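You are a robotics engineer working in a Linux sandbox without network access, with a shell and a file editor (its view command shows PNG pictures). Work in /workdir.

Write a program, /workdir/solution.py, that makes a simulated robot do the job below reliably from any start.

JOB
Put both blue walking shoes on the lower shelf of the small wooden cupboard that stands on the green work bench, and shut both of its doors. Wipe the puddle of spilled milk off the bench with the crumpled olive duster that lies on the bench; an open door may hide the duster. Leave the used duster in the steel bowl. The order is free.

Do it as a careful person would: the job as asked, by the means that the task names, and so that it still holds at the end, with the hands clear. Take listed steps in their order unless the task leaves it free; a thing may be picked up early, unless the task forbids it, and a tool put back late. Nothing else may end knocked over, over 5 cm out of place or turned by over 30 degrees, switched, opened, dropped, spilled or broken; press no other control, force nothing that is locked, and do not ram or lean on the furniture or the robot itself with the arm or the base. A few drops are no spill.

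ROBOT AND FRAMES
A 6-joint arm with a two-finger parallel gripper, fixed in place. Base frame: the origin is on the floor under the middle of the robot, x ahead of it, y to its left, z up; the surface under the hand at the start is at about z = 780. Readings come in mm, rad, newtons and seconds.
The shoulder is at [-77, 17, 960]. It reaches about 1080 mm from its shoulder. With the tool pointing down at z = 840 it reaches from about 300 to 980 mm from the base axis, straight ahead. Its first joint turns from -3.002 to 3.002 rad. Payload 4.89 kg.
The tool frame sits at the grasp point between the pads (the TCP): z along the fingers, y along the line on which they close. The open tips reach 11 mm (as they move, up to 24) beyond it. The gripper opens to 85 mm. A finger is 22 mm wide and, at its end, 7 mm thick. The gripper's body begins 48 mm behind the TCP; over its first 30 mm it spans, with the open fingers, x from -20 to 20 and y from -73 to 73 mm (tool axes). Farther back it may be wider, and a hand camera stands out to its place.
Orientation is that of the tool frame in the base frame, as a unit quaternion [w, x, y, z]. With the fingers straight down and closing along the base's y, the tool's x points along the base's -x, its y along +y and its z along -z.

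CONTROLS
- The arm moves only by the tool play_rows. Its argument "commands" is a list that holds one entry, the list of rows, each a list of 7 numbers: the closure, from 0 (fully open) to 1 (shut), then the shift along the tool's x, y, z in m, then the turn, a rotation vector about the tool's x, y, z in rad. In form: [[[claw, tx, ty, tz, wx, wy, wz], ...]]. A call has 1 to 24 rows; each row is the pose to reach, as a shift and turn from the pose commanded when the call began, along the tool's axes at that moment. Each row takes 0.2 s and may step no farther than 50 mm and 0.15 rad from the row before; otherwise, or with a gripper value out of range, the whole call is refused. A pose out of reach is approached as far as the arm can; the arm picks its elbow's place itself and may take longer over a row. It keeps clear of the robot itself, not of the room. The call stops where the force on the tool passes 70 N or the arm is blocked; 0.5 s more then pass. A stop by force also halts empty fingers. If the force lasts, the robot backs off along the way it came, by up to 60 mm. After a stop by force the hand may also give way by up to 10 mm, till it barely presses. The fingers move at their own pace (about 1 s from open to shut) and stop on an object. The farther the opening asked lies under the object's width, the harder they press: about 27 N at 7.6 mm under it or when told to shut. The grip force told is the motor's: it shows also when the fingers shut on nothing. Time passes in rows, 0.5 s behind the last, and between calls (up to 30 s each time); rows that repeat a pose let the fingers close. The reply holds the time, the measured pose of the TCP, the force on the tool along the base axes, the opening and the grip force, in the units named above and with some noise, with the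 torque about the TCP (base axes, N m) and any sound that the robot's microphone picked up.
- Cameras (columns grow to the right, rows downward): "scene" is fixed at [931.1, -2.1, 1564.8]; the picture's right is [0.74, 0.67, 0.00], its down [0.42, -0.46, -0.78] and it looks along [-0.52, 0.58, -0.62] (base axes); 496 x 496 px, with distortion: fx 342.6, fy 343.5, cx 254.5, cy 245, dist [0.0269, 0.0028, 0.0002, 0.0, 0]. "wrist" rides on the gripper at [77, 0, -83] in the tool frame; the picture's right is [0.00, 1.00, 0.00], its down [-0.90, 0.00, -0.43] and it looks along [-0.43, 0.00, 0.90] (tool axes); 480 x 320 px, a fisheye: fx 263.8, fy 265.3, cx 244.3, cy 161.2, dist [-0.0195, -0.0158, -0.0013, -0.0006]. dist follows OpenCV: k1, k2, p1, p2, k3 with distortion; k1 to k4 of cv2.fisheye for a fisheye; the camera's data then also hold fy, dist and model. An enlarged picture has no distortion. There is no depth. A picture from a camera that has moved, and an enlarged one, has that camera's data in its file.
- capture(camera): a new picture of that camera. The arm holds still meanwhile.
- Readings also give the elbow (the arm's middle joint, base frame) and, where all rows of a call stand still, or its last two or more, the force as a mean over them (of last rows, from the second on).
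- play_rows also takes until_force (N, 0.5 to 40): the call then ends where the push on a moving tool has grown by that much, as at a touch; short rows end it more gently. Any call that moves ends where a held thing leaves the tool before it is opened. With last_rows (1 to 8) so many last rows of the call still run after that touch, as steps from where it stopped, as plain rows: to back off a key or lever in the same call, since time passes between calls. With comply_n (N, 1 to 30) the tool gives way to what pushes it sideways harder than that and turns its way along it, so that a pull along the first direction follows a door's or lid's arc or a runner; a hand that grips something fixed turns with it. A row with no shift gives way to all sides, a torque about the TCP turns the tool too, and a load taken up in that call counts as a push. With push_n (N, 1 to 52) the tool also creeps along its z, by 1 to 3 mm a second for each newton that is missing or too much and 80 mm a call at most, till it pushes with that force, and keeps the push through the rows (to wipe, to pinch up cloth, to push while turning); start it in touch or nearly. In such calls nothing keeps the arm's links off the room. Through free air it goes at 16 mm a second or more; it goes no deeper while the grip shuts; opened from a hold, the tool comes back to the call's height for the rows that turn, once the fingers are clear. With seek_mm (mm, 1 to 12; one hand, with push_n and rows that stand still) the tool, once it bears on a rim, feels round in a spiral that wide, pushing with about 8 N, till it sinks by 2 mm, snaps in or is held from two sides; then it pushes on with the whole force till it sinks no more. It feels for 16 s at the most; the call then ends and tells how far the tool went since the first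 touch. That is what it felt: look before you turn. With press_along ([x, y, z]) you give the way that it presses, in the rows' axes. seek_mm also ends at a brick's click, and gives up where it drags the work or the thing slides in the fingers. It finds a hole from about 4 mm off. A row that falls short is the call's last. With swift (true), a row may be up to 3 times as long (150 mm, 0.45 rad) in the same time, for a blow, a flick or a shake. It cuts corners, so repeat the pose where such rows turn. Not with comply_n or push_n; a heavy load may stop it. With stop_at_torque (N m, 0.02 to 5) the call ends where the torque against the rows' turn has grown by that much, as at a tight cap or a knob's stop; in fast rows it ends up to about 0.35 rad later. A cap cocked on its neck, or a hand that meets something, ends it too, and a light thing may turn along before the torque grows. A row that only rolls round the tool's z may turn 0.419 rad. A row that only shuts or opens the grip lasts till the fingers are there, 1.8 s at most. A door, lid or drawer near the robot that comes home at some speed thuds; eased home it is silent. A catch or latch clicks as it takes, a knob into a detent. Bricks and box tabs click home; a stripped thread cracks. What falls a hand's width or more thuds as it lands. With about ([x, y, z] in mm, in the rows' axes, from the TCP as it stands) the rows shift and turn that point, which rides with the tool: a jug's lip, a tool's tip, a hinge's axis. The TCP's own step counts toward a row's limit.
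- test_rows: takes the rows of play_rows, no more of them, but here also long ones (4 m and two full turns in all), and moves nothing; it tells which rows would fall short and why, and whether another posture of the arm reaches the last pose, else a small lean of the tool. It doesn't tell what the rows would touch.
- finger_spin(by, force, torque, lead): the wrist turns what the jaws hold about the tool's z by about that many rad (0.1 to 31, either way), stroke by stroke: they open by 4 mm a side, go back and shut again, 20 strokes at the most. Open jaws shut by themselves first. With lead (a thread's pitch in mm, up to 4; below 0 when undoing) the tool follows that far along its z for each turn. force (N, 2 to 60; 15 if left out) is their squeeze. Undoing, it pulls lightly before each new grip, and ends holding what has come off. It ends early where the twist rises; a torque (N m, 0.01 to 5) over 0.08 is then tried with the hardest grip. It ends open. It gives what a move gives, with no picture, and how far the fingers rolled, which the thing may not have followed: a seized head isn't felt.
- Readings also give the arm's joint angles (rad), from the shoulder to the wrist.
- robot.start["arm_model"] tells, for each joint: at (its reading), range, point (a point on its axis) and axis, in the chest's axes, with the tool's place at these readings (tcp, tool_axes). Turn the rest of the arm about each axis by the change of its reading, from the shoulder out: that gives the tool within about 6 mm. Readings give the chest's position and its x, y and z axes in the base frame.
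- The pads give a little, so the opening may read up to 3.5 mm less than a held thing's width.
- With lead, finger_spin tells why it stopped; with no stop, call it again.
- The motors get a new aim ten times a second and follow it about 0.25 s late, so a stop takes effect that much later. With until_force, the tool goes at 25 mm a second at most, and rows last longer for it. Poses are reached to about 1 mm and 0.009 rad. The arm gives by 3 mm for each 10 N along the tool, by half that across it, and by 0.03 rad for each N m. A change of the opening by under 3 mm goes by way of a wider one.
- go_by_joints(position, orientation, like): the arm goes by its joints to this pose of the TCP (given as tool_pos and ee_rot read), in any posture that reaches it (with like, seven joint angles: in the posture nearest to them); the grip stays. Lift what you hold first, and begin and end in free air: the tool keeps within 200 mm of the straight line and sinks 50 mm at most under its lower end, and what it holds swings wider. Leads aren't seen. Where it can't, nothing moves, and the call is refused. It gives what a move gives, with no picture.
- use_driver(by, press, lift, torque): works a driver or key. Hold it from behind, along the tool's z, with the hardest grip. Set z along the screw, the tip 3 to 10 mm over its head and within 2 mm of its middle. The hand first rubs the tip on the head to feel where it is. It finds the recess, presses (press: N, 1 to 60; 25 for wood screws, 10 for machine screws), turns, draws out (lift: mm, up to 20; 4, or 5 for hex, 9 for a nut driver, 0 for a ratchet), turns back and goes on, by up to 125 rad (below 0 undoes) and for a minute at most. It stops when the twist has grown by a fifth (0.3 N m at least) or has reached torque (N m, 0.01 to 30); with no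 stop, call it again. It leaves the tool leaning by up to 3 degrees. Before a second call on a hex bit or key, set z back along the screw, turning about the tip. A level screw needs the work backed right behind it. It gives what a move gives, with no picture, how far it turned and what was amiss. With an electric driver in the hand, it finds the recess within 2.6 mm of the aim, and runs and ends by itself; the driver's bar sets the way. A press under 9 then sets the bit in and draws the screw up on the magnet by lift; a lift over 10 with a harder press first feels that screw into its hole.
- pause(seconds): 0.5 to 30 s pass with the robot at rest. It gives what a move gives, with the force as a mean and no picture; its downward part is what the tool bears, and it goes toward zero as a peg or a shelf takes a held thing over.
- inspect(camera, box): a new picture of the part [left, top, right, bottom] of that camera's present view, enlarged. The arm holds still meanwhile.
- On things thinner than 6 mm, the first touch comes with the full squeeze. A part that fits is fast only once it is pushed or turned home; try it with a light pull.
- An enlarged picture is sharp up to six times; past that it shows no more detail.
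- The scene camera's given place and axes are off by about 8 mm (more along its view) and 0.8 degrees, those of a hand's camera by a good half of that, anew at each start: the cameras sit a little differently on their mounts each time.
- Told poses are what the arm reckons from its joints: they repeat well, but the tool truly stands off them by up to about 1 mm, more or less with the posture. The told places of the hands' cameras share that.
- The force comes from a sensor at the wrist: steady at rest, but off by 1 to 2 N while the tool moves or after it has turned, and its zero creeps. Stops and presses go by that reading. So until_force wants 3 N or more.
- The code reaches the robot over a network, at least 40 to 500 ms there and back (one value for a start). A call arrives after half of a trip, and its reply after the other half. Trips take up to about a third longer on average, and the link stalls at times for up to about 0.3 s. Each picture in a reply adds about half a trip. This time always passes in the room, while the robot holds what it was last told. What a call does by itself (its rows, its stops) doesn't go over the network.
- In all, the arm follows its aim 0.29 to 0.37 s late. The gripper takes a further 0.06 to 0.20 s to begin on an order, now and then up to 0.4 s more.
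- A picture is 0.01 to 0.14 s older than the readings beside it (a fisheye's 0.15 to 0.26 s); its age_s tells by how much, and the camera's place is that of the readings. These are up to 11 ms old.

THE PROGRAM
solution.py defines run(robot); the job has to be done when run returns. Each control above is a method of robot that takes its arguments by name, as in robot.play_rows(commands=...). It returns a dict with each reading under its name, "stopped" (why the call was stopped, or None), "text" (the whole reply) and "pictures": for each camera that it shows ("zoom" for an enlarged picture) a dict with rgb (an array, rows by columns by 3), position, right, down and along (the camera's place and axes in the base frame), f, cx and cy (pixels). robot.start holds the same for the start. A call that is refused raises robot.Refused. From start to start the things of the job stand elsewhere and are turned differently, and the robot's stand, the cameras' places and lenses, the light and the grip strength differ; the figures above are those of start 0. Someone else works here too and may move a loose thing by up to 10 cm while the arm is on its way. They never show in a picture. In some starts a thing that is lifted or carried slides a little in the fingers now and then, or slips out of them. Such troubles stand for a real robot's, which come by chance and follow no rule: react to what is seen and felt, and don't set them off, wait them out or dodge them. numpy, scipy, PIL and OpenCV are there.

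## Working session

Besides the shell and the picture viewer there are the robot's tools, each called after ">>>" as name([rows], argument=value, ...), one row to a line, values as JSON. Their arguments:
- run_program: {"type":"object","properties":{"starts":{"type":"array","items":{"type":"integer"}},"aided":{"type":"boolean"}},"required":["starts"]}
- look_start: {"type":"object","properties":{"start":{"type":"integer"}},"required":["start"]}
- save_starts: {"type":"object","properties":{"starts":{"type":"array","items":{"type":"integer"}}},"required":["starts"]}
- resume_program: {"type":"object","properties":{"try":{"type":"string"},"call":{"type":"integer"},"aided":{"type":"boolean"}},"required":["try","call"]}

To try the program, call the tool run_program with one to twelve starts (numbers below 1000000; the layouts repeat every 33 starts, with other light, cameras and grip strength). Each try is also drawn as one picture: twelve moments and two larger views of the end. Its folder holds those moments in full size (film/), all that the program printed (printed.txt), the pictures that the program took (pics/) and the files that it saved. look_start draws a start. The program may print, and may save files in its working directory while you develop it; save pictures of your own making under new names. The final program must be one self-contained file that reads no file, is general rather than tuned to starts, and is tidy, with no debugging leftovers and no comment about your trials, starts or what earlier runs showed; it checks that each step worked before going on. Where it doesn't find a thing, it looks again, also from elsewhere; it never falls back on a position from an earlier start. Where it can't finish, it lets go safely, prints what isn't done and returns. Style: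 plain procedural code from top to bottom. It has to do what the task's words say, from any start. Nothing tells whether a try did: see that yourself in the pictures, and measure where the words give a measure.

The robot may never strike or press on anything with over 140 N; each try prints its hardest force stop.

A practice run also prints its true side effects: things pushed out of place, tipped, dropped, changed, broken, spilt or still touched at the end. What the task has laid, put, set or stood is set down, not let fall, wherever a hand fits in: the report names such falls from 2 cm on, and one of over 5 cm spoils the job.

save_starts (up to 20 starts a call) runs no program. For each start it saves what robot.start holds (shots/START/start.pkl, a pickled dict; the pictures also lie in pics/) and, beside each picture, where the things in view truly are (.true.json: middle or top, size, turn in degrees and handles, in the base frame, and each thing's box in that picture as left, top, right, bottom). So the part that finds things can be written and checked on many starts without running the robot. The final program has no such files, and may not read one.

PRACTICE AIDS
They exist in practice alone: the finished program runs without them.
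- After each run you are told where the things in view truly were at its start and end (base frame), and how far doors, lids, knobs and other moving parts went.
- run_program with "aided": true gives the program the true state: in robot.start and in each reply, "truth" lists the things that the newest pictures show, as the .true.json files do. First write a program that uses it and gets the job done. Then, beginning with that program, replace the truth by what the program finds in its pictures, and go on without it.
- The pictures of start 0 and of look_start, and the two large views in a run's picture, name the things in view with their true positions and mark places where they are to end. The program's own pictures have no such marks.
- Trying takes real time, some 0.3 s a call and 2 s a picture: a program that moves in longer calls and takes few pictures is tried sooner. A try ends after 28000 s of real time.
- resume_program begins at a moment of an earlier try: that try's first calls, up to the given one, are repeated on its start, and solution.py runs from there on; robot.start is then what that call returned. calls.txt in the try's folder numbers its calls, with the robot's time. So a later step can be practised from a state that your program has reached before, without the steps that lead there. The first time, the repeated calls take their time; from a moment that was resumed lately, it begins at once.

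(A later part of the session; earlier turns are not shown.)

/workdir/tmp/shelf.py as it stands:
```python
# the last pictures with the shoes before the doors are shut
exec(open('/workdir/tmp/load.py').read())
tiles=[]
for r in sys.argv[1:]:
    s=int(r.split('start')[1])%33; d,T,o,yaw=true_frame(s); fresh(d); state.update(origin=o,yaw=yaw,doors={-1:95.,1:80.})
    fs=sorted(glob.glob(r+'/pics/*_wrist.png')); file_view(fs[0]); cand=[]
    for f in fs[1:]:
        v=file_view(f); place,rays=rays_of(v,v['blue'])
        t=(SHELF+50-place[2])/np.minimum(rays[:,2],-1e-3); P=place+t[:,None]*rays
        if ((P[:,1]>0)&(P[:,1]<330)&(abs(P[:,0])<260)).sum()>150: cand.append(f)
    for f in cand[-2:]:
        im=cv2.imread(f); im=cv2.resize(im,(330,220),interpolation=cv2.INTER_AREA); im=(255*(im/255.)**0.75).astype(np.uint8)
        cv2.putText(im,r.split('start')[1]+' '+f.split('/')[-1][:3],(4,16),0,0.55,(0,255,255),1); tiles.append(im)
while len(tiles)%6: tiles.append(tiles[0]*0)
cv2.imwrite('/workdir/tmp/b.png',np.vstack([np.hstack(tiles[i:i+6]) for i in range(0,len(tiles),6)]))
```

View /workdir/tmp/a.png

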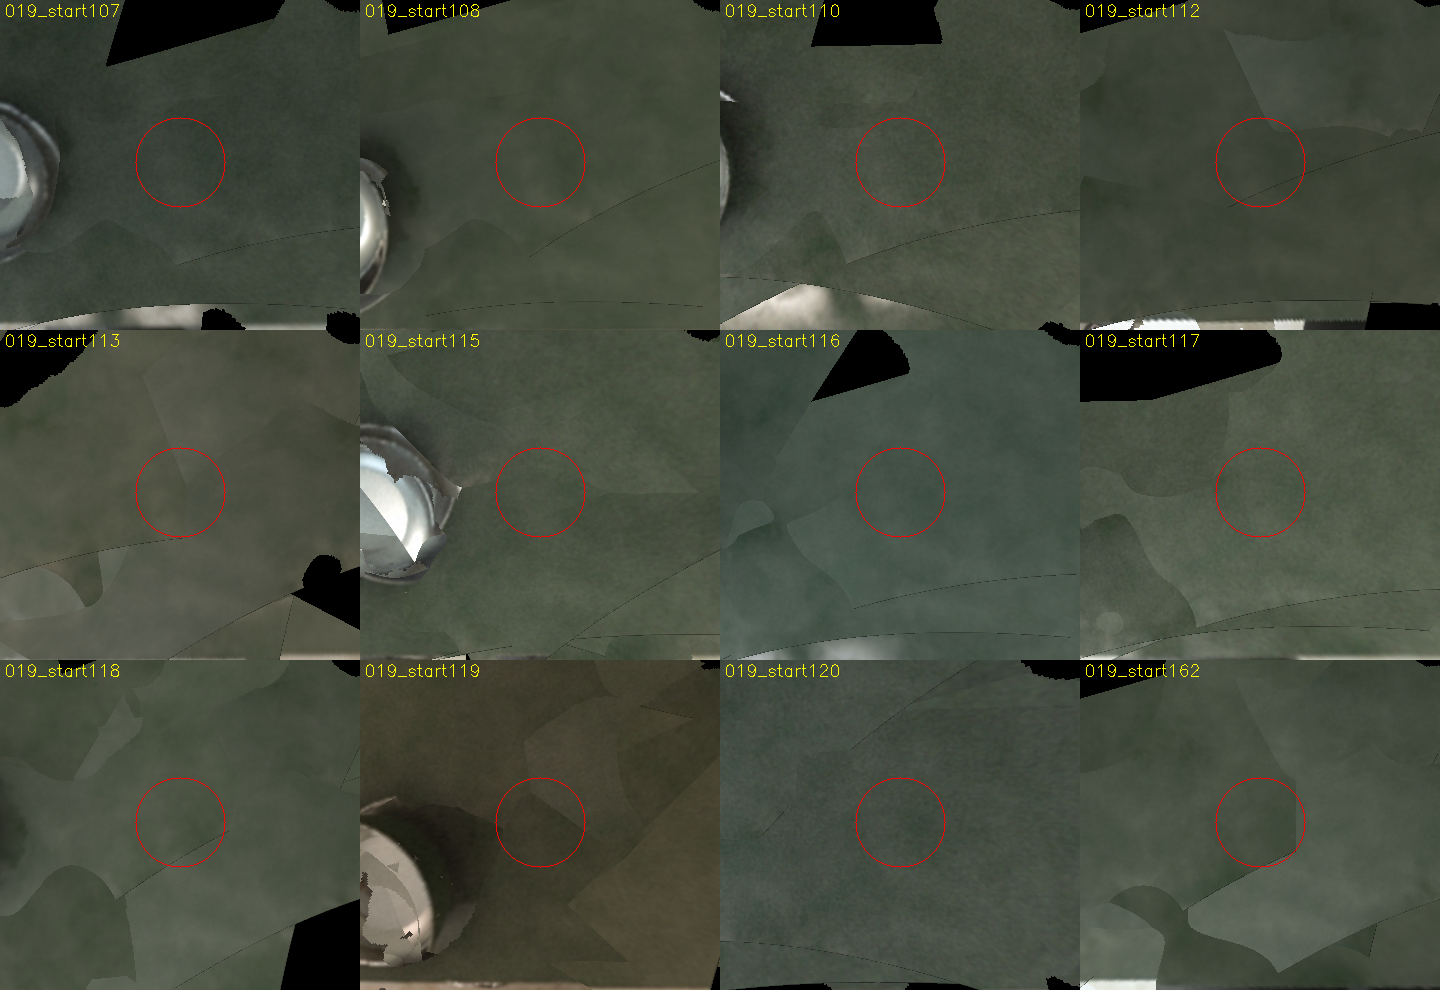

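View /workdir/tmp/b.png

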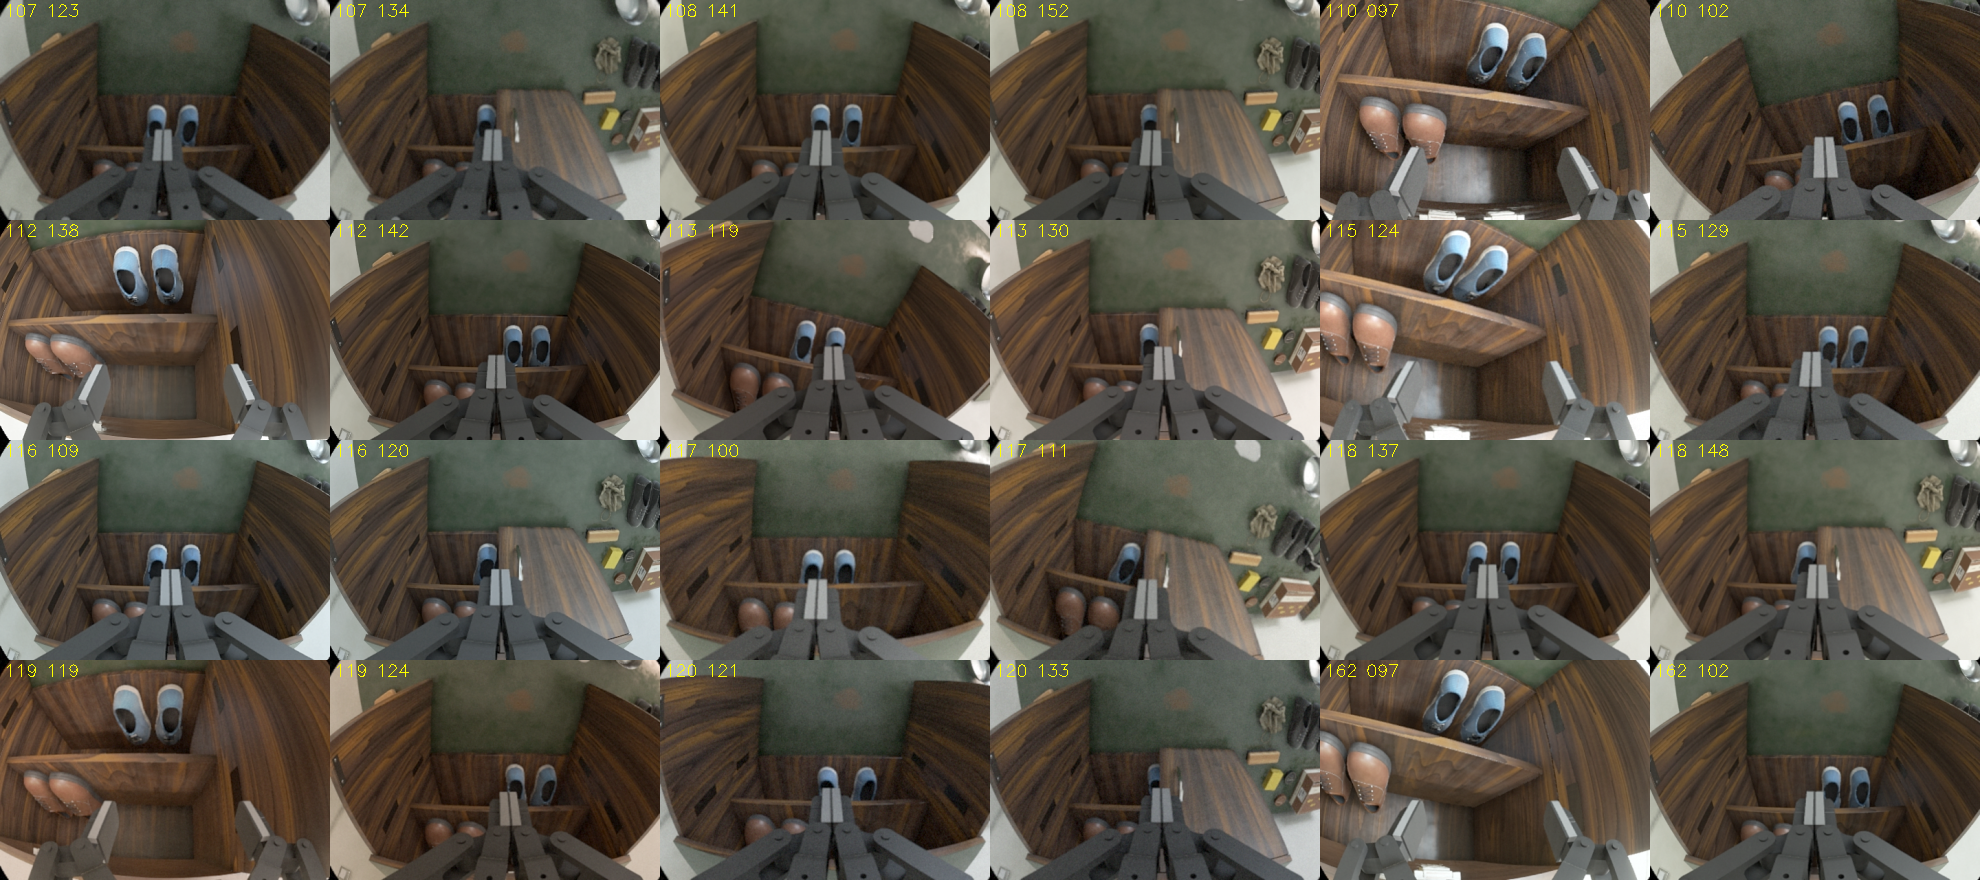

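>>> run_program(starts=[121,122,123,124,125,126,127,128,130,131])

```text
start 121: the program ran to its end; ended at 398 s after 155 calls; force stops 0; side effects: none; picture: runs/020_start121/film.png
truly, at the start (base frame, mm): walking shoe middle [397.0, 468.0, 819.0], turned -156.0 degrees; small cupboard lower shelf top [781.0, 739.0, 798.0], turned -45.0 degrees; walking shoe middle [408.0, 191.0, 819.0], turned 74.0 degrees; left small cupboard door middle [348.0, 704.0, 1002.0], turned to 95.0 degrees (shut 0.0, open 112.0); right small cupboard door middle [723.0, 331.0, 1002.0], turned to 80.0 degrees (shut 0.0, open 112.0); olive duster middle [228.0, 771.0, 793.0], its own corners [[228.0, 858.0, 781.0], [159.0, 759.0, 782.0], [208.0, 709.0, 782.0], [298.0, 791.0, 782.0]], 36% lying open; steel water bowl middle [-2.0, 623.0, 813.0], turned 30.0 degrees
truly, at the end (base frame, mm): left small cupboard door middle [541.0, 695.0, 1002.0], turned to -0.0 degrees (shut 0.0, open 112.0); right small cupboard door middle [737.0, 498.0, 1002.0], turned to -0.0 degrees (shut 0.0, open 112.0); olive duster middle [-9.0, 633.0, 804.0], its own corners [[-26.0, 587.0, 788.0], [16.0, 621.0, 788.0], [19.0, 665.0, 789.0], [-29.0, 616.0, 788.0]], 20% lying open; steel water bowl middle [-2.0, 623.0, 813.0], turned 30.0 degrees
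truly, parts that move: left small cupboard door turns from 0 (shut) to 112 (open) degrees: 95 at the start, -0 to 95 on the way, -0 at the end; right small cupboard door turns from 0 (shut) to 112 (open) degrees: 80 at the start, -0 to 80 on the way, -0 at the end; middle bench drawer slides from 0 (shut) to 330 (open) mm: 0 at the start, 0 to 0 on the way, 0 at the end; right bench drawer slides from 0 (shut) to 330 (open) mm: 0 at the start, 0 to 0 on the way, 0 at the end; surface cleaner bottle trigger turns from 0 (shut) to 20 (open) degrees: -0 at the start, -0 to -0 on the way, -0 at the end; left bench drawer slides from 0 (shut) to 330 (open) mm: 0 at the start, 0 to 0 on the way, 0 at the end

start 122: the program ran to its end; ended at 415 s after 149 calls; force stops 0; side effects: none; picture: runs/020_start122/film.png
truly, at the start (base frame, mm): walking shoe middle [288.0, -422.0, 819.0], turned -54.0 degrees; walking shoe middle [123.0, -701.0, 819.0], turned 53.0 degrees; left small cupboard door middle [633.0, -489.0, 1002.0], turned to 95.0 degrees (shut 0.0, open 112.0); right small cupboard door middle [260.0, -864.0, 1002.0], turned to 80.0 degrees (shut 0.0, open 112.0); olive duster middle [700.0, -369.0, 793.0], its own corners [[788.0, -369.0, 781.0], [689.0, -300.0, 782.0], [639.0, -349.0, 782.0], [720.0, -439.0, 782.0]], 36% lying open; steel water bowl middle [605.0, -157.0, 813.0], turned -42.0 degrees
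truly, at the end (base frame, mm): left small cupboard door middle [624.0, -682.0, 1002.0], turned to -0.0 degrees (shut 0.0, open 112.0); right small cupboard door middle [428.0, -879.0, 1002.0], turned to -0.0 degrees (shut 0.0, open 112.0); olive duster middle [604.0, -156.0, 804.0], its own corners [[639.0, -139.0, 791.0], [574.0, -141.0, 788.0], [586.0, -165.0, 789.0], [656.0, -129.0, 799.0]], 23% lying open; steel water bowl middle [605.0, -157.0, 813.0], turned -42.0 degrees; school shoe middle [810.0, -280.0, 815.0], turned -41.0 degrees; school shoe middle [887.0, -201.0, 815.0], turned -41.0 degrees
truly, parts that move: left small cupboard door turns from 0 (shut) to 112 (open) degrees: 95 at the start, -0 to 95 on the way, -0 at the end; right small cupboard door turns from 0 (shut) to 112 (open) degrees: 80 at the start, 0 to 80 on the way, -0 at the end; middle bench drawer slides from 0 (shut) to 330 (open) mm: 0 at the start, 0 to 0 on the way, 0 at the end; right bench drawer slides from 0 (shut) to 330 (open) mm: 0 at the start, 0 to 0 on the way, 0 at the end

start 123: the program ran to its end; ended at 385 s after 148 calls; force stops 0; side effects: none; picture: runs/020_start123/film.png
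truly, at the start (base frame, mm): walking shoe middle [756.0, 111.0, 819.0], turned -177.0 degrees; small cupboard lower shelf top [1175.0, -30.0, 798.0], turned -90.0 degrees; walking shoe middle [665.0, -188.0, 819.0], turned -104.0 degrees; left small cupboard door middle [844.0, 251.0, 1002.0], turned to 95.0 degrees (shut 0.0, open 112.0); right small cupboard door middle [845.0, -278.0, 1002.0], turned to 80.0 degrees (shut 0.0, open 112.0); olive duster middle [806.0, 384.0, 793.0], its own corners [[868.0, 446.0, 781.0], [749.0, 425.0, 782.0], [749.0, 354.0, 782.0], [870.0, 348.0, 782.0]], 36% lying open; steel water bowl middle [547.0, 375.0, 813.0], turned -9.0 degrees
truly, at the end (base frame, mm): left small cupboard door middle [974.0, 109.0, 1002.0], turned to -0.0 degrees (shut 0.0, open 112.0); right small cupboard door middle [974.0, -169.0, 1002.0], turned to -0.0 degrees (shut 0.0, open 112.0); olive duster middle [543.0, 371.0, 804.0], its own corners [[576.0, 373.0, 788.0], [486.0, 371.0, 802.0], [516.0, 347.0, 788.0], [603.0, 370.0, 796.0]], 23% lying open; steel water bowl middle [547.0, 375.0, 813.0], turned -9.0 degrees; school shoe middle [821.0, 525.0, 815.0], turned 4.0 degrees; dark shoe brush middle [980.0, 380.0, 799.0], turned -84.0 degrees
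truly, parts that move: left small cupboard door turns from 0 (shut) to 112 (open) degrees: 95 at the start, -0 to 95 on the way, -0 at the end; right small cupboard door turns from 0 (shut) to 112 (open) degrees: 80 at the start, 0 to 80 on the way, -0 at the end; right bench drawer slides from 0 (shut) to 330 (open) mm: 0 at the start, 0 to 0 on the way, 0 at the end; middle bench drawer slides from 0 (shut) to 330 (open) mm: 0 at the start, 0 to 0 on the way, 0 at the end; surface cleaner bottle trigger turns from 0 (shut) to 20 (open) degrees: -0 at the start, -0 to -0 on the way, -0 at the end

start 124: the program ran to its end; ended at 406 s after 169 calls; force stops 0; side effects: none; picture: runs/020_start124/film.png
truly, at the start (base frame, mm): walking shoe middle [473.0, 10.0, 819.0], turned 159.0 degrees; small cupboard lower shelf top [1125.0, -80.0, 798.0], turned -90.0 degrees; walking shoe middle [639.0, -226.0, 819.0], turned 38.0 degrees; left small cupboard door middle [794.0, 201.0, 1002.0], turned to 95.0 degrees (shut 0.0, open 112.0); right small cupboard door middle [795.0, -328.0, 1002.0], turned to 80.0 degrees (shut 0.0, open 112.0); olive duster middle [756.0, 334.0, 793.0], its own corners [[818.0, 396.0, 781.0], [699.0, 375.0, 782.0], [699.0, 304.0, 782.0], [820.0, 298.0, 782.0]], 36% lying open; steel water bowl middle [499.0, 383.0, 813.0], turned 97.0 degrees
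truly, at the end (base frame, mm): left small cupboard door middle [924.0, 59.0, 1002.0], turned to -0.0 degrees (shut 0.0, open 112.0); right small cupboard door middle [924.0, -219.0, 1002.0], turned to -0.0 degrees (shut 0.0, open 112.0); olive duster middle [501.0, 378.0, 804.0], its own corners [[512.0, 396.0, 788.0], [474.0, 357.0, 788.0], [480.0, 363.0, 788.0], [527.0, 414.0, 788.0]], 21% lying open; steel water bowl middle [499.0, 383.0, 813.0], turned 97.0 degrees; school shoe middle [771.0, 475.0, 815.0], turned 4.0 degrees; school shoe middle [769.0, 585.0, 815.0], turned 4.0 degrees; dark shoe brush middle [930.0, 330.0, 799.0], turned -84.0 degrees
truly, parts that move: left small cupboard door turns from 0 (shut) to 112 (open) degrees: 95 at the start, -0 to 95 on the way, -0 at the end; right small cupboard door turns from 0 (shut) to 112 (open) degrees: 80 at the start, 0 to 80 on the way, -0 at the end; right bench drawer slides from 0 (shut) to 330 (open) mm: 0 at the start, 0 to 0 on the way, 0 at the end; middle bench drawer slides from 0 (shut) to 330 (open) mm: 0 at the start, 0 to 0 on the way, 0 at the end; left bench drawer slides from 0 (shut) to 330 (open) mm: 0 at the start, 0 to 0 on the way, 0 at the end

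start 125: the program ran to its end; ended at 492 s after 172 calls; force stops 0; side effects: none; picture: runs/020_start125/film.png
truly, at the start (base frame, mm): walking shoe middle [772.0, -43.0, 819.0], turned 3.0 degrees; walking shoe middle [545.0, -338.0, 819.0], turned 127.0 degrees; left small cupboard door middle [794.0, 201.0, 1002.0], turned to 95.0 degrees (shut 0.0, open 112.0); right small cupboard door middle [795.0, -328.0, 1002.0], turned to 80.0 degrees (shut 0.0, open 112.0); olive duster middle [756.0, 334.0, 793.0], its own corners [[818.0, 396.0, 781.0], [699.0, 375.0, 782.0], [699.0, 304.0, 782.0], [820.0, 298.0, 782.0]], 36% lying open; steel water bowl middle [466.0, 521.0, 813.0], turned -46.0 degrees
truly, at the end (base frame, mm): left small cupboard door middle [924.0, 59.0, 1002.0], turned to -0.0 degrees (shut 0.0, open 112.0); right small cupboard door middle [924.0, -219.0, 1002.0], turned to -0.0 degrees (shut 0.0, open 112.0); olive duster middle [473.0, 513.0, 803.0], its own corners [[455.0, 569.0, 794.0], [453.0, 510.0, 788.0], [458.0, 465.0, 796.0], [508.0, 548.0, 788.0]], 20% lying open; steel water bowl middle [466.0, 521.0, 813.0], turned -46.0 degrees
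truly, parts that move: left small cupboard door turns from 0 (shut) to 112 (open) degrees: 95 at the start, -0 to 95 on the way, -0 at the end; right small cupboard door turns from 0 (shut) to 112 (open) degrees: 80 at the start, 0 to 80 on the way, -0 at the end; right bench drawer slides from 0 (shut) to 330 (open) mm: 0 at the start, 0 to 0 on the way, 0 at the end; middle bench drawer slides from 0 (shut) to 330 (open) mm: 0 at the start, 0 to 0 on the way, 0 at the end; surface cleaner bottle trigger turns from 0 (shut) to 20 (open) degrees: -0 at the start, -0 to -0 on the way, -0 at the end; left bench drawer slides from 0 (shut) to 330 (open) mm: 0 at the start, 0 to 0 on the way, 0 at the end

start 126: the program ran to its end; ended at 478 s after 198 calls; force stops 0; side effects: none; picture: runs/020_start126/film.png
truly, at the start (base frame, mm): walking shoe middle [574.0, 422.0, 819.0], turned -154.0 degrees; small cupboard lower shelf top [852.0, 598.0, 798.0], turned -45.0 degrees; walking shoe middle [561.0, -10.0, 819.0], turned 72.0 degrees; left small cupboard door middle [419.0, 562.0, 1002.0], turned to 95.0 degrees (shut 0.0, open 112.0); right small cupboard door middle [794.0, 189.0, 1002.0], turned to 80.0 degrees (shut 0.0, open 112.0); olive duster middle [298.0, 630.0, 793.0], its own corners [[298.0, 717.0, 781.0], [230.0, 618.0, 782.0], [279.0, 568.0, 782.0], [369.0, 649.0, 782.0]], 36% lying open; steel water bowl middle [51.0, 536.0, 813.0], turned -176.0 degrees
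truly, at the end (base frame, mm): left small cupboard door middle [611.0, 553.0, 1002.0], turned to -0.0 degrees (shut 0.0, open 112.0); right small cupboard door middle [808.0, 357.0, 1002.0], turned to -0.0 degrees (shut 0.0, open 112.0); olive duster middle [55.0, 530.0, 805.0], its own corners [[46.0, 551.0, 788.0], [83.0, 515.0, 788.0], [80.0, 530.0, 788.0], [46.0, 587.0, 793.0]], 22% lying open; steel water bowl middle [51.0, 536.0, 813.0], turned -176.0 degrees; school shoe middle [209.0, 740.0, 815.0], turned 49.0 degrees; school shoe middle [130.0, 816.0, 815.0], turned 49.0 degrees; flat sandal middle [26.0, 927.0, 807.0], turned 33.0 degrees
truly, parts that move: left small cupboard door turns from 0 (shut) to 112 (open) degrees: 95 at the start, -0 to 95 on the way, -0 at the end; right small cupboard door turns from 0 (shut) to 112 (open) degrees: 80 at the start, -0 to 80 on the way, -0 at the end; middle bench drawer slides from 0 (shut) to 330 (open) mm: 0 at the start, 0 to 0 on the way, 0 at the end; right bench drawer slides from 0 (shut) to 330 (open) mm: 0 at the start, 0 to 0 on the way, 0 at the end; surface cleaner bottle trigger turns from 0 (shut) to 20 (open) degrees: -0 at the start, -0 to -0 on the way, -0 at the end; left bench drawer slides from 0 (shut) to 330 (open) mm: 0 at the start, 0 to 0 on the way, 0 at the end

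start 127: the program ran to its end; ended at 484 s after 181 calls; force stops 0; side effects: none; picture: runs/020_start127/film.png
truly, at the start (base frame, mm): walking shoe middle [434.0, -543.0, 819.0], turned 128.0 degrees; small cupboard lower shelf top [668.0, -923.0, 798.0], turned -135.0 degrees; walking shoe middle [111.0, -636.0, 819.0], turned 82.0 degrees; left small cupboard door middle [633.0, -489.0, 1002.0], turned to 95.0 degrees (shut 0.0, open 112.0); right small cupboard door middle [260.0, -864.0, 1002.0], turned to 80.0 degrees (shut 0.0, open 112.0); olive duster middle [700.0, -369.0, 793.0], its own corners [[788.0, -369.0, 781.0], [689.0, -300.0, 782.0], [639.0, -349.0, 782.0], [720.0, -439.0, 782.0]], 36% lying open; steel water bowl middle [554.0, -174.0, 813.0], turned 46.0 degrees
truly, at the end (base frame, mm): left small cupboard door middle [624.0, -682.0, 1002.0], turned to -0.0 degrees (shut 0.0, open 112.0); right small cupboard door middle [428.0, -879.0, 1002.0], turned to -0.0 degrees (shut 0.0, open 112.0); olive duster middle [549.0, -175.0, 803.0], its own corners [[561.0, -178.0, 788.0], [509.0, -183.0, 788.0], [513.0, -207.0, 796.0], [575.0, -185.0, 788.0]], 22% lying open; steel water bowl middle [554.0, -174.0, 813.0], turned 46.0 degrees; school shoe middle [810.0, -280.0, 815.0], turned -41.0 degrees; school shoe middle [887.0, -201.0, 815.0], turned -41.0 degrees
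truly, parts that move: left small cupboard door turns from 0 (shut) to 112 (open) degrees: 95 at the start, -0 to 95 on the way, -0 at the end; right small cupboard door turns from 0 (shut) to 112 (open) degrees: 80 at the start, 0 to 80 on the way, -0 at the end; middle bench drawer slides from 0 (shut) to 330 (open) mm: 0 at the start, 0 to 0 on the way, 0 at the end; right bench drawer slides from 0 (shut) to 330 (open) mm: 0 at the start, 0 to 0 on the way, 0 at the end; surface cleaner bottle trigger turns from 0 (shut) to 20 (open) degrees: -0 at the start, -0 to -0 on the way, -0 at the end

start 128: the program ran to its end; ended at 380 s after 150 calls; force stops 0; side effects: none; picture: runs/020_start128/film.png
truly, at the start (base frame, mm): walking shoe middle [823.0, -60.0, 819.0], turned -29.0 degrees; small cupboard lower shelf top [1175.0, -30.0, 798.0], turned -90.0 degrees; walking shoe middle [579.0, -315.0, 819.0], turned -89.0 degrees; left small cupboard door middle [844.0, 252.0, 1002.0], turned to 95.0 degrees (shut 0.0, open 112.0); right small cupboard door middle [845.0, -277.0, 1002.0], turned to 80.0 degrees (shut 0.0, open 112.0); olive duster middle [806.0, 384.0, 793.0], its own corners [[868.0, 446.0, 781.0], [749.0, 425.0, 782.0], [749.0, 355.0, 782.0], [870.0, 349.0, 782.0]], 36% lying open; steel water bowl middle [562.0, 416.0, 813.0], turned 19.0 degrees
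truly, at the end (base frame, mm): left small cupboard door middle [974.0, 109.0, 1002.0], turned to -0.0 degrees (shut 0.0, open 112.0); right small cupboard door middle [974.0, -169.0, 1002.0], turned to -0.0 degrees (shut 0.0, open 112.0); olive duster middle [567.0, 410.0, 805.0], its own corners [[601.0, 410.0, 794.0], [530.0, 391.0, 790.0], [548.0, 388.0, 788.0], [598.0, 436.0, 788.0]], 20% lying open; steel water bowl middle [562.0, 416.0, 813.0], turned 19.0 degrees; school shoe middle [821.0, 525.0, 815.0], turned 4.0 degrees
truly, parts that move: left small cupboard door turns from 0 (shut) to 112 (open) degrees: 95 at the start, -0 to 95 on the way, -0 at the end; right small cupboard door turns from 0 (shut) to 112 (open) degrees: 80 at the start, 0 to 80 on the way, -0 at the end; right bench drawer slides from 0 (shut) to 330 (open) mm: 0 at the start, 0 to 0 on the way, 0 at the end; middle bench drawer slides from 0 (shut) to 330 (open) mm: 0 at the start, 0 to 0 on the way, 0 at the end; surface cleaner bottle trigger turns from 0 (shut) to 20 (open) degrees: -0 at the start, -0 to -0 on the way, -0 at the end

start 130: the program ran to its end; ended at 424 s after 155 calls; force stops 0; side effects: none; picture: runs/020_start130/film.png
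truly, at the start (base frame, mm): walking shoe middle [757.0, -21.0, 819.0], turned 45.0 degrees; small cupboard lower shelf top [1205.0, 315.0, 798.0], turned -45.0 degrees; walking shoe middle [894.0, -168.0, 819.0], turned -42.0 degrees; left small cupboard door middle [772.0, 280.0, 1002.0], turned to 95.0 degrees (shut 0.0, open 112.0); right small cupboard door middle [1147.0, -93.0, 1002.0], turned to 80.0 degrees (shut 0.0, open 112.0); olive duster middle [652.0, 347.0, 793.0], its own corners [[652.0, 434.0, 781.0], [583.0, 335.0, 782.0], [632.0, 285.0, 782.0], [722.0, 367.0, 782.0]], 36% lying open; steel water bowl middle [484.0, 212.0, 813.0], turned 122.0 degrees
truly, at the end (base frame, mm): walking shoe middle [1181.0, 298.0, 837.0], turned 36.0 degrees; left small cupboard door middle [965.0, 271.0, 1002.0], turned to -0.0 degrees (shut 0.0, open 112.0); right small cupboard door middle [1162.0, 75.0, 1002.0], turned to -0.0 degrees (shut 0.0, open 112.0); olive duster middle [486.0, 210.0, 805.0], its own corners [[469.0, 223.0, 788.0], [514.0, 175.0, 790.0], [504.0, 205.0, 788.0], [475.0, 245.0, 789.0]], 22% lying open; steel water bowl middle [484.0, 212.0, 813.0], turned 122.0 degrees; school shoe middle [562.0, 457.0, 815.0], turned 49.0 degrees; school shoe middle [484.0, 533.0, 815.0], turned 49.0 degrees
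truly, parts that move: left small cupboard door turns from 0 (shut) to 112 (open) degrees: 95 at the start, -0 to 95 on the way, -0 at the end; right small cupboard door turns from 0 (shut) to 112 (open) degrees: 80 at the start, -0 to 80 on the way, -0 at the end; right bench drawer slides from 0 (shut) to 330 (open) mm: 0 at the start, 0 to 0 on the way, 0 at the end; middle bench drawer slides from 0 (shut) to 330 (open) mm: 0 at the start, 0 to 0 on the way, 0 at the end; surface cleaner bottle trigger turns from 0 (shut) to 20 (open) degrees: -0 at the start, -0 to -0 on the way, -0 at the end; left bench drawer slides from 0 (shut) to 330 (open) mm: 0 at the start, 0 to 0 on the way, 0 at the end

start 131: the program ran to its end; ended at 504 s after 182 calls; force stops 0; side effects: none; picture: runs/020_start131/film.png
truly, at the start (base frame, mm): walking shoe middle [534.0, -58.0, 819.0], turned -177.0 degrees; walking shoe middle [681.0, -222.0, 819.0], turned 19.0 degrees; left small cupboard door middle [794.0, 201.0, 1002.0], turned to 95.0 degrees (shut 0.0, open 112.0); right small cupboard door middle [795.0, -328.0, 1002.0], turned to 80.0 degrees (shut 0.0, open 112.0); olive duster middle [756.0, 334.0, 793.0], its own corners [[818.0, 396.0, 781.0], [699.0, 375.0, 782.0], [699.0, 304.0, 782.0], [820.0, 298.0, 782.0]], 36% lying open; steel water bowl middle [445.0, 493.0, 813.0], turned 170.0 degrees
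truly, at the end (base frame, mm): left small cupboard door middle [924.0, 59.0, 1002.0], turned to -0.0 degrees (shut 0.0, open 112.0); right small cupboard door middle [924.0, -219.0, 1002.0], turned to -0.0 degrees (shut 0.0, open 112.0); olive duster middle [450.0, 480.0, 805.0], its own corners [[466.0, 497.0, 788.0], [428.0, 456.0, 788.0], [464.0, 457.0, 792.0], [474.0, 522.0, 789.0]], 20% lying open; steel water bowl middle [445.0, 493.0, 813.0], turned 170.0 degrees; school shoe middle [771.0, 475.0, 815.0], turned 4.0 degrees; school shoe middle [769.0, 585.0, 815.0], turned 4.0 degrees; flat sandal middle [774.0, 737.0, 807.0], turned -12.0 degrees
truly, parts that move: left small cupboard door turns from 0 (shut) to 112 (open) degrees: 95 at the start, -0 to 95 on the way, -0 at the end; right small cupboard door turns from 0 (shut) to 112 (open) degrees: 80 at the start, -0 to 80 on the way, -0 at the end; surface cleaner bottle trigger turns from 0 (shut) to 20 (open) degrees: -0 at the start, -0 to -0 on the way, -0 at the end
```

```bash
cd /workdir; cmp solution.py runs/020_start121/solution.py && cmp solution.py runs/018_start100/solution.py && echo same; for r in runs/020_start*; do echo $r $(cat $r/printed.txt | wc -c) ; done; python3 tmp/bench.py runs/020_start*; python3 tmp/shelf.py runs/020_start*; grep -h -v -E '^[0-9]+ [0-9.]+ s (play_rows|pause|capture)$' runs/01[89]_start*/calls.txt runs/020_start*/calls.txt | head
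```

```text
same
runs/020_start121 0
runs/020_start122 0
runs/020_start123 0
runs/020_start124 0
runs/020_start125 0
runs/020_start126 0
runs/020_start127 0
runs/020_start128 0
runs/020_start130 0
runs/020_start131 0
```

View /workdir/tmp/a.png

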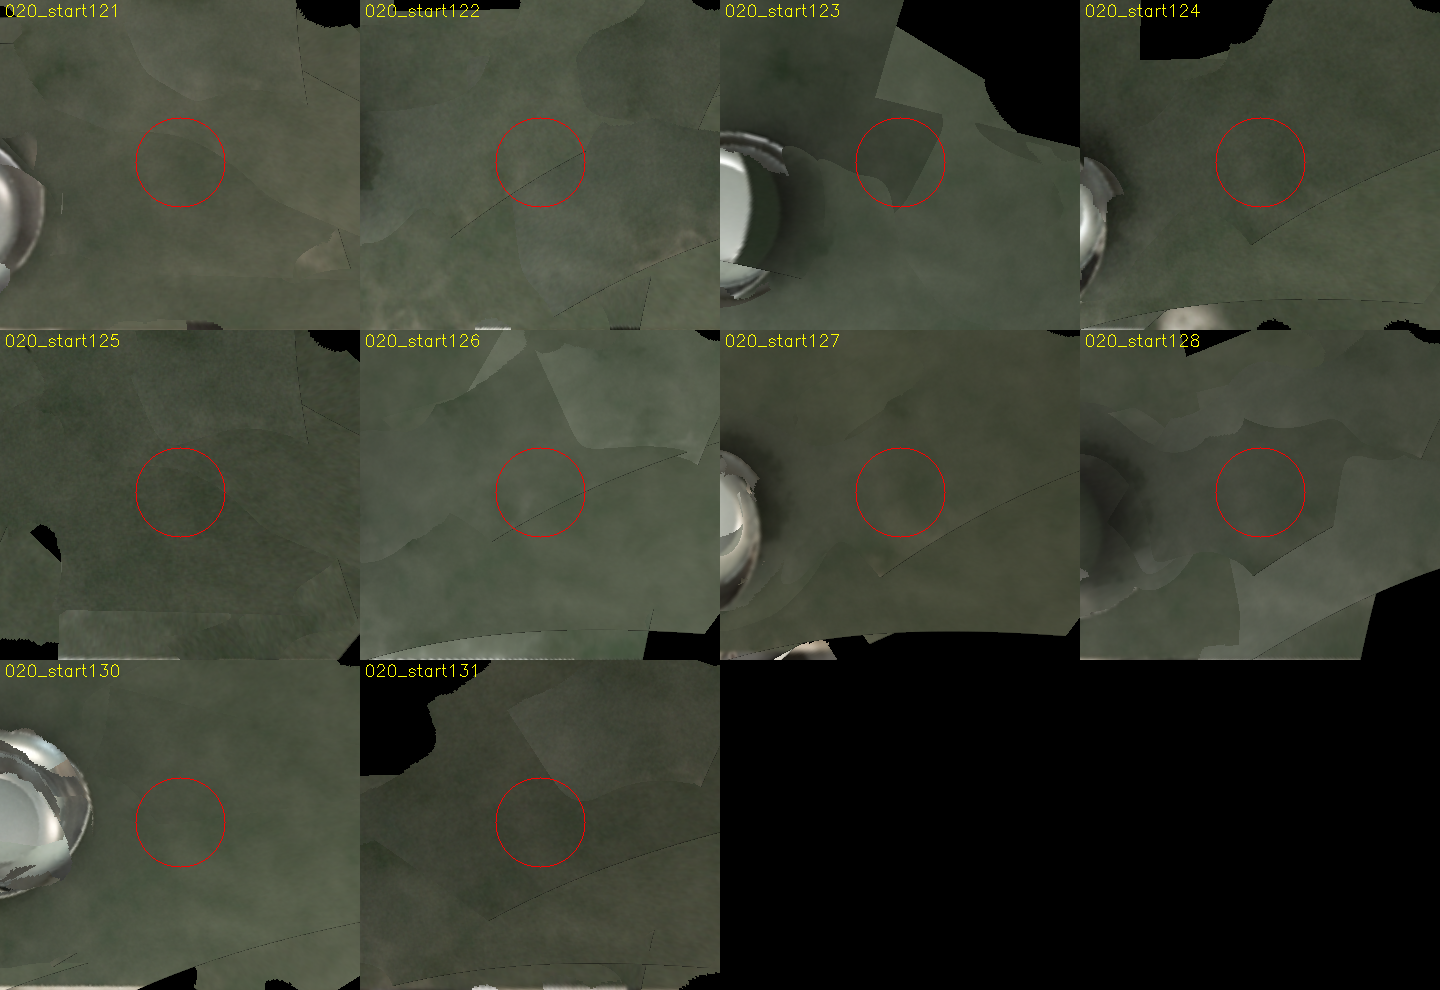

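View /workdir/tmp/b.png

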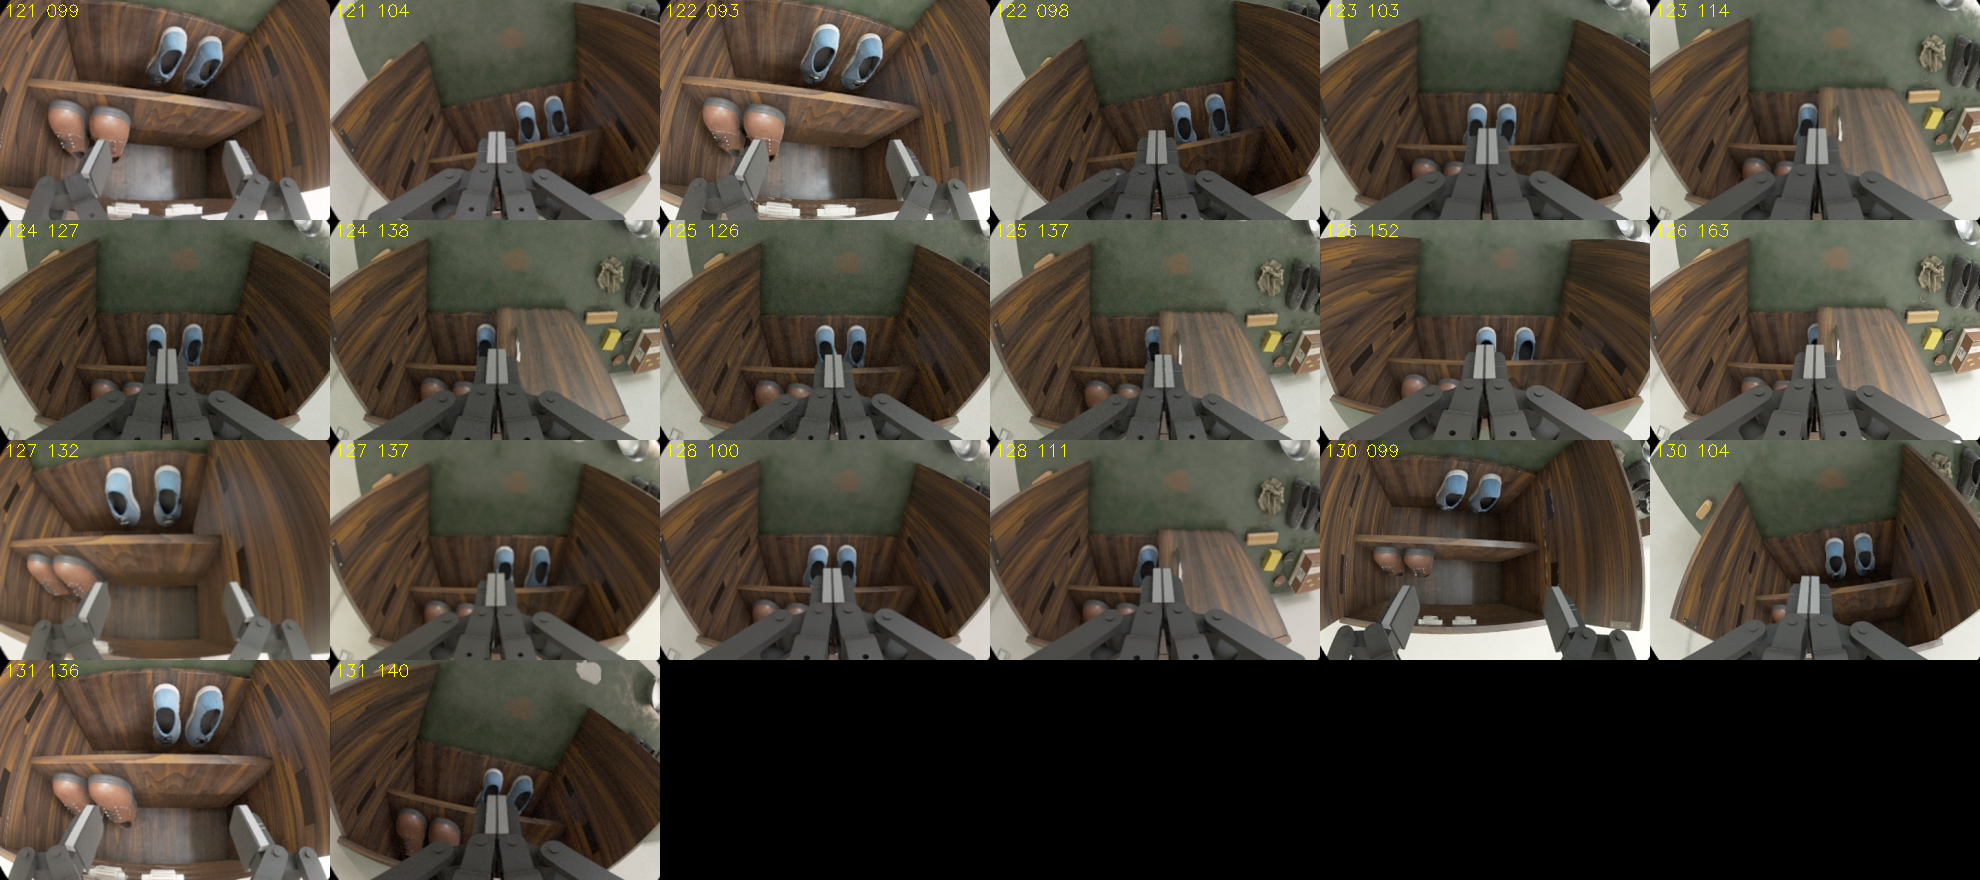

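View /workdir/runs/020_start131/film.png

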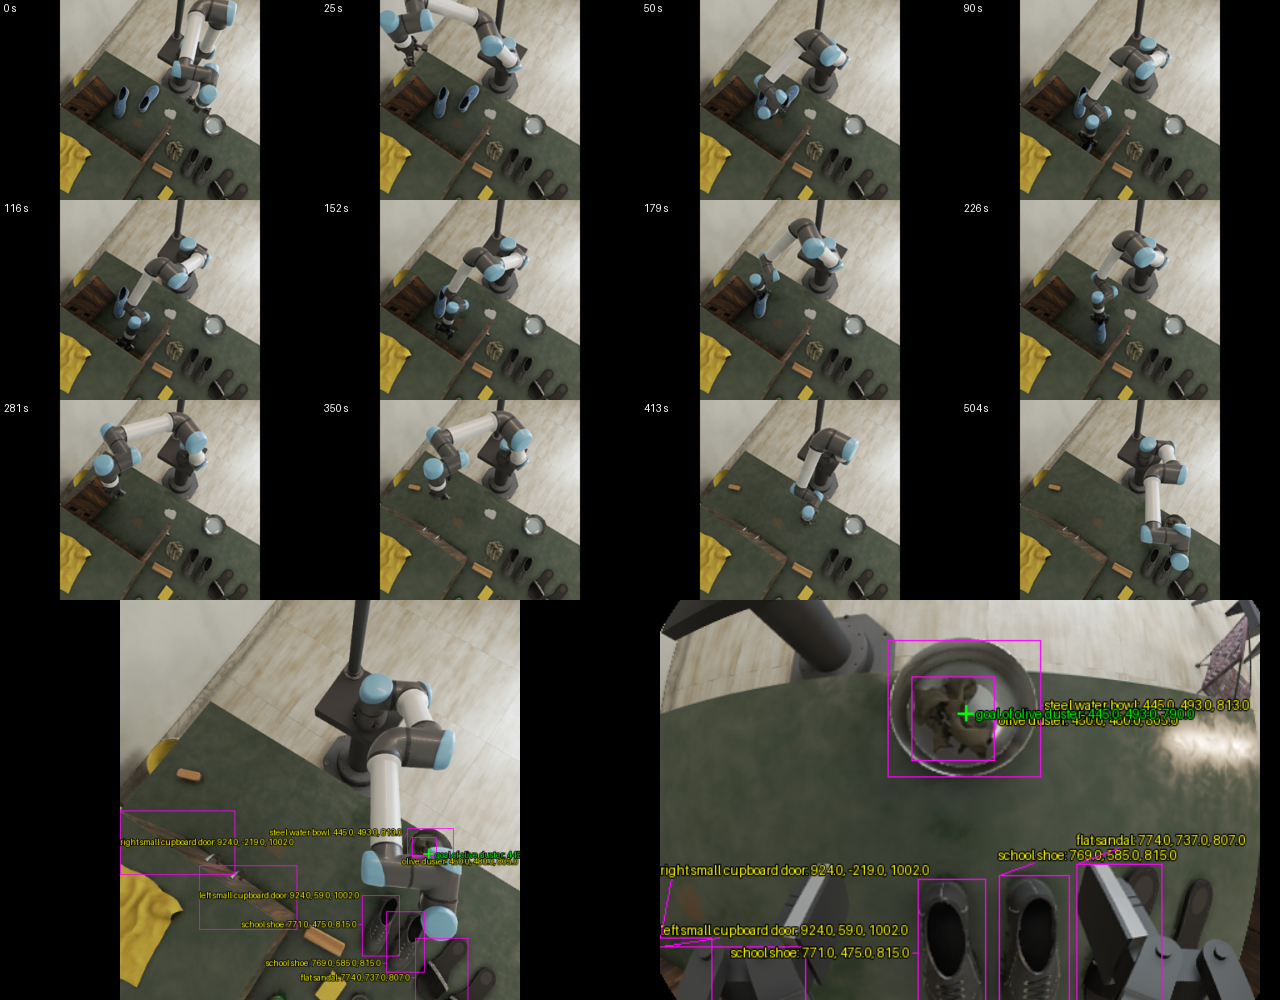

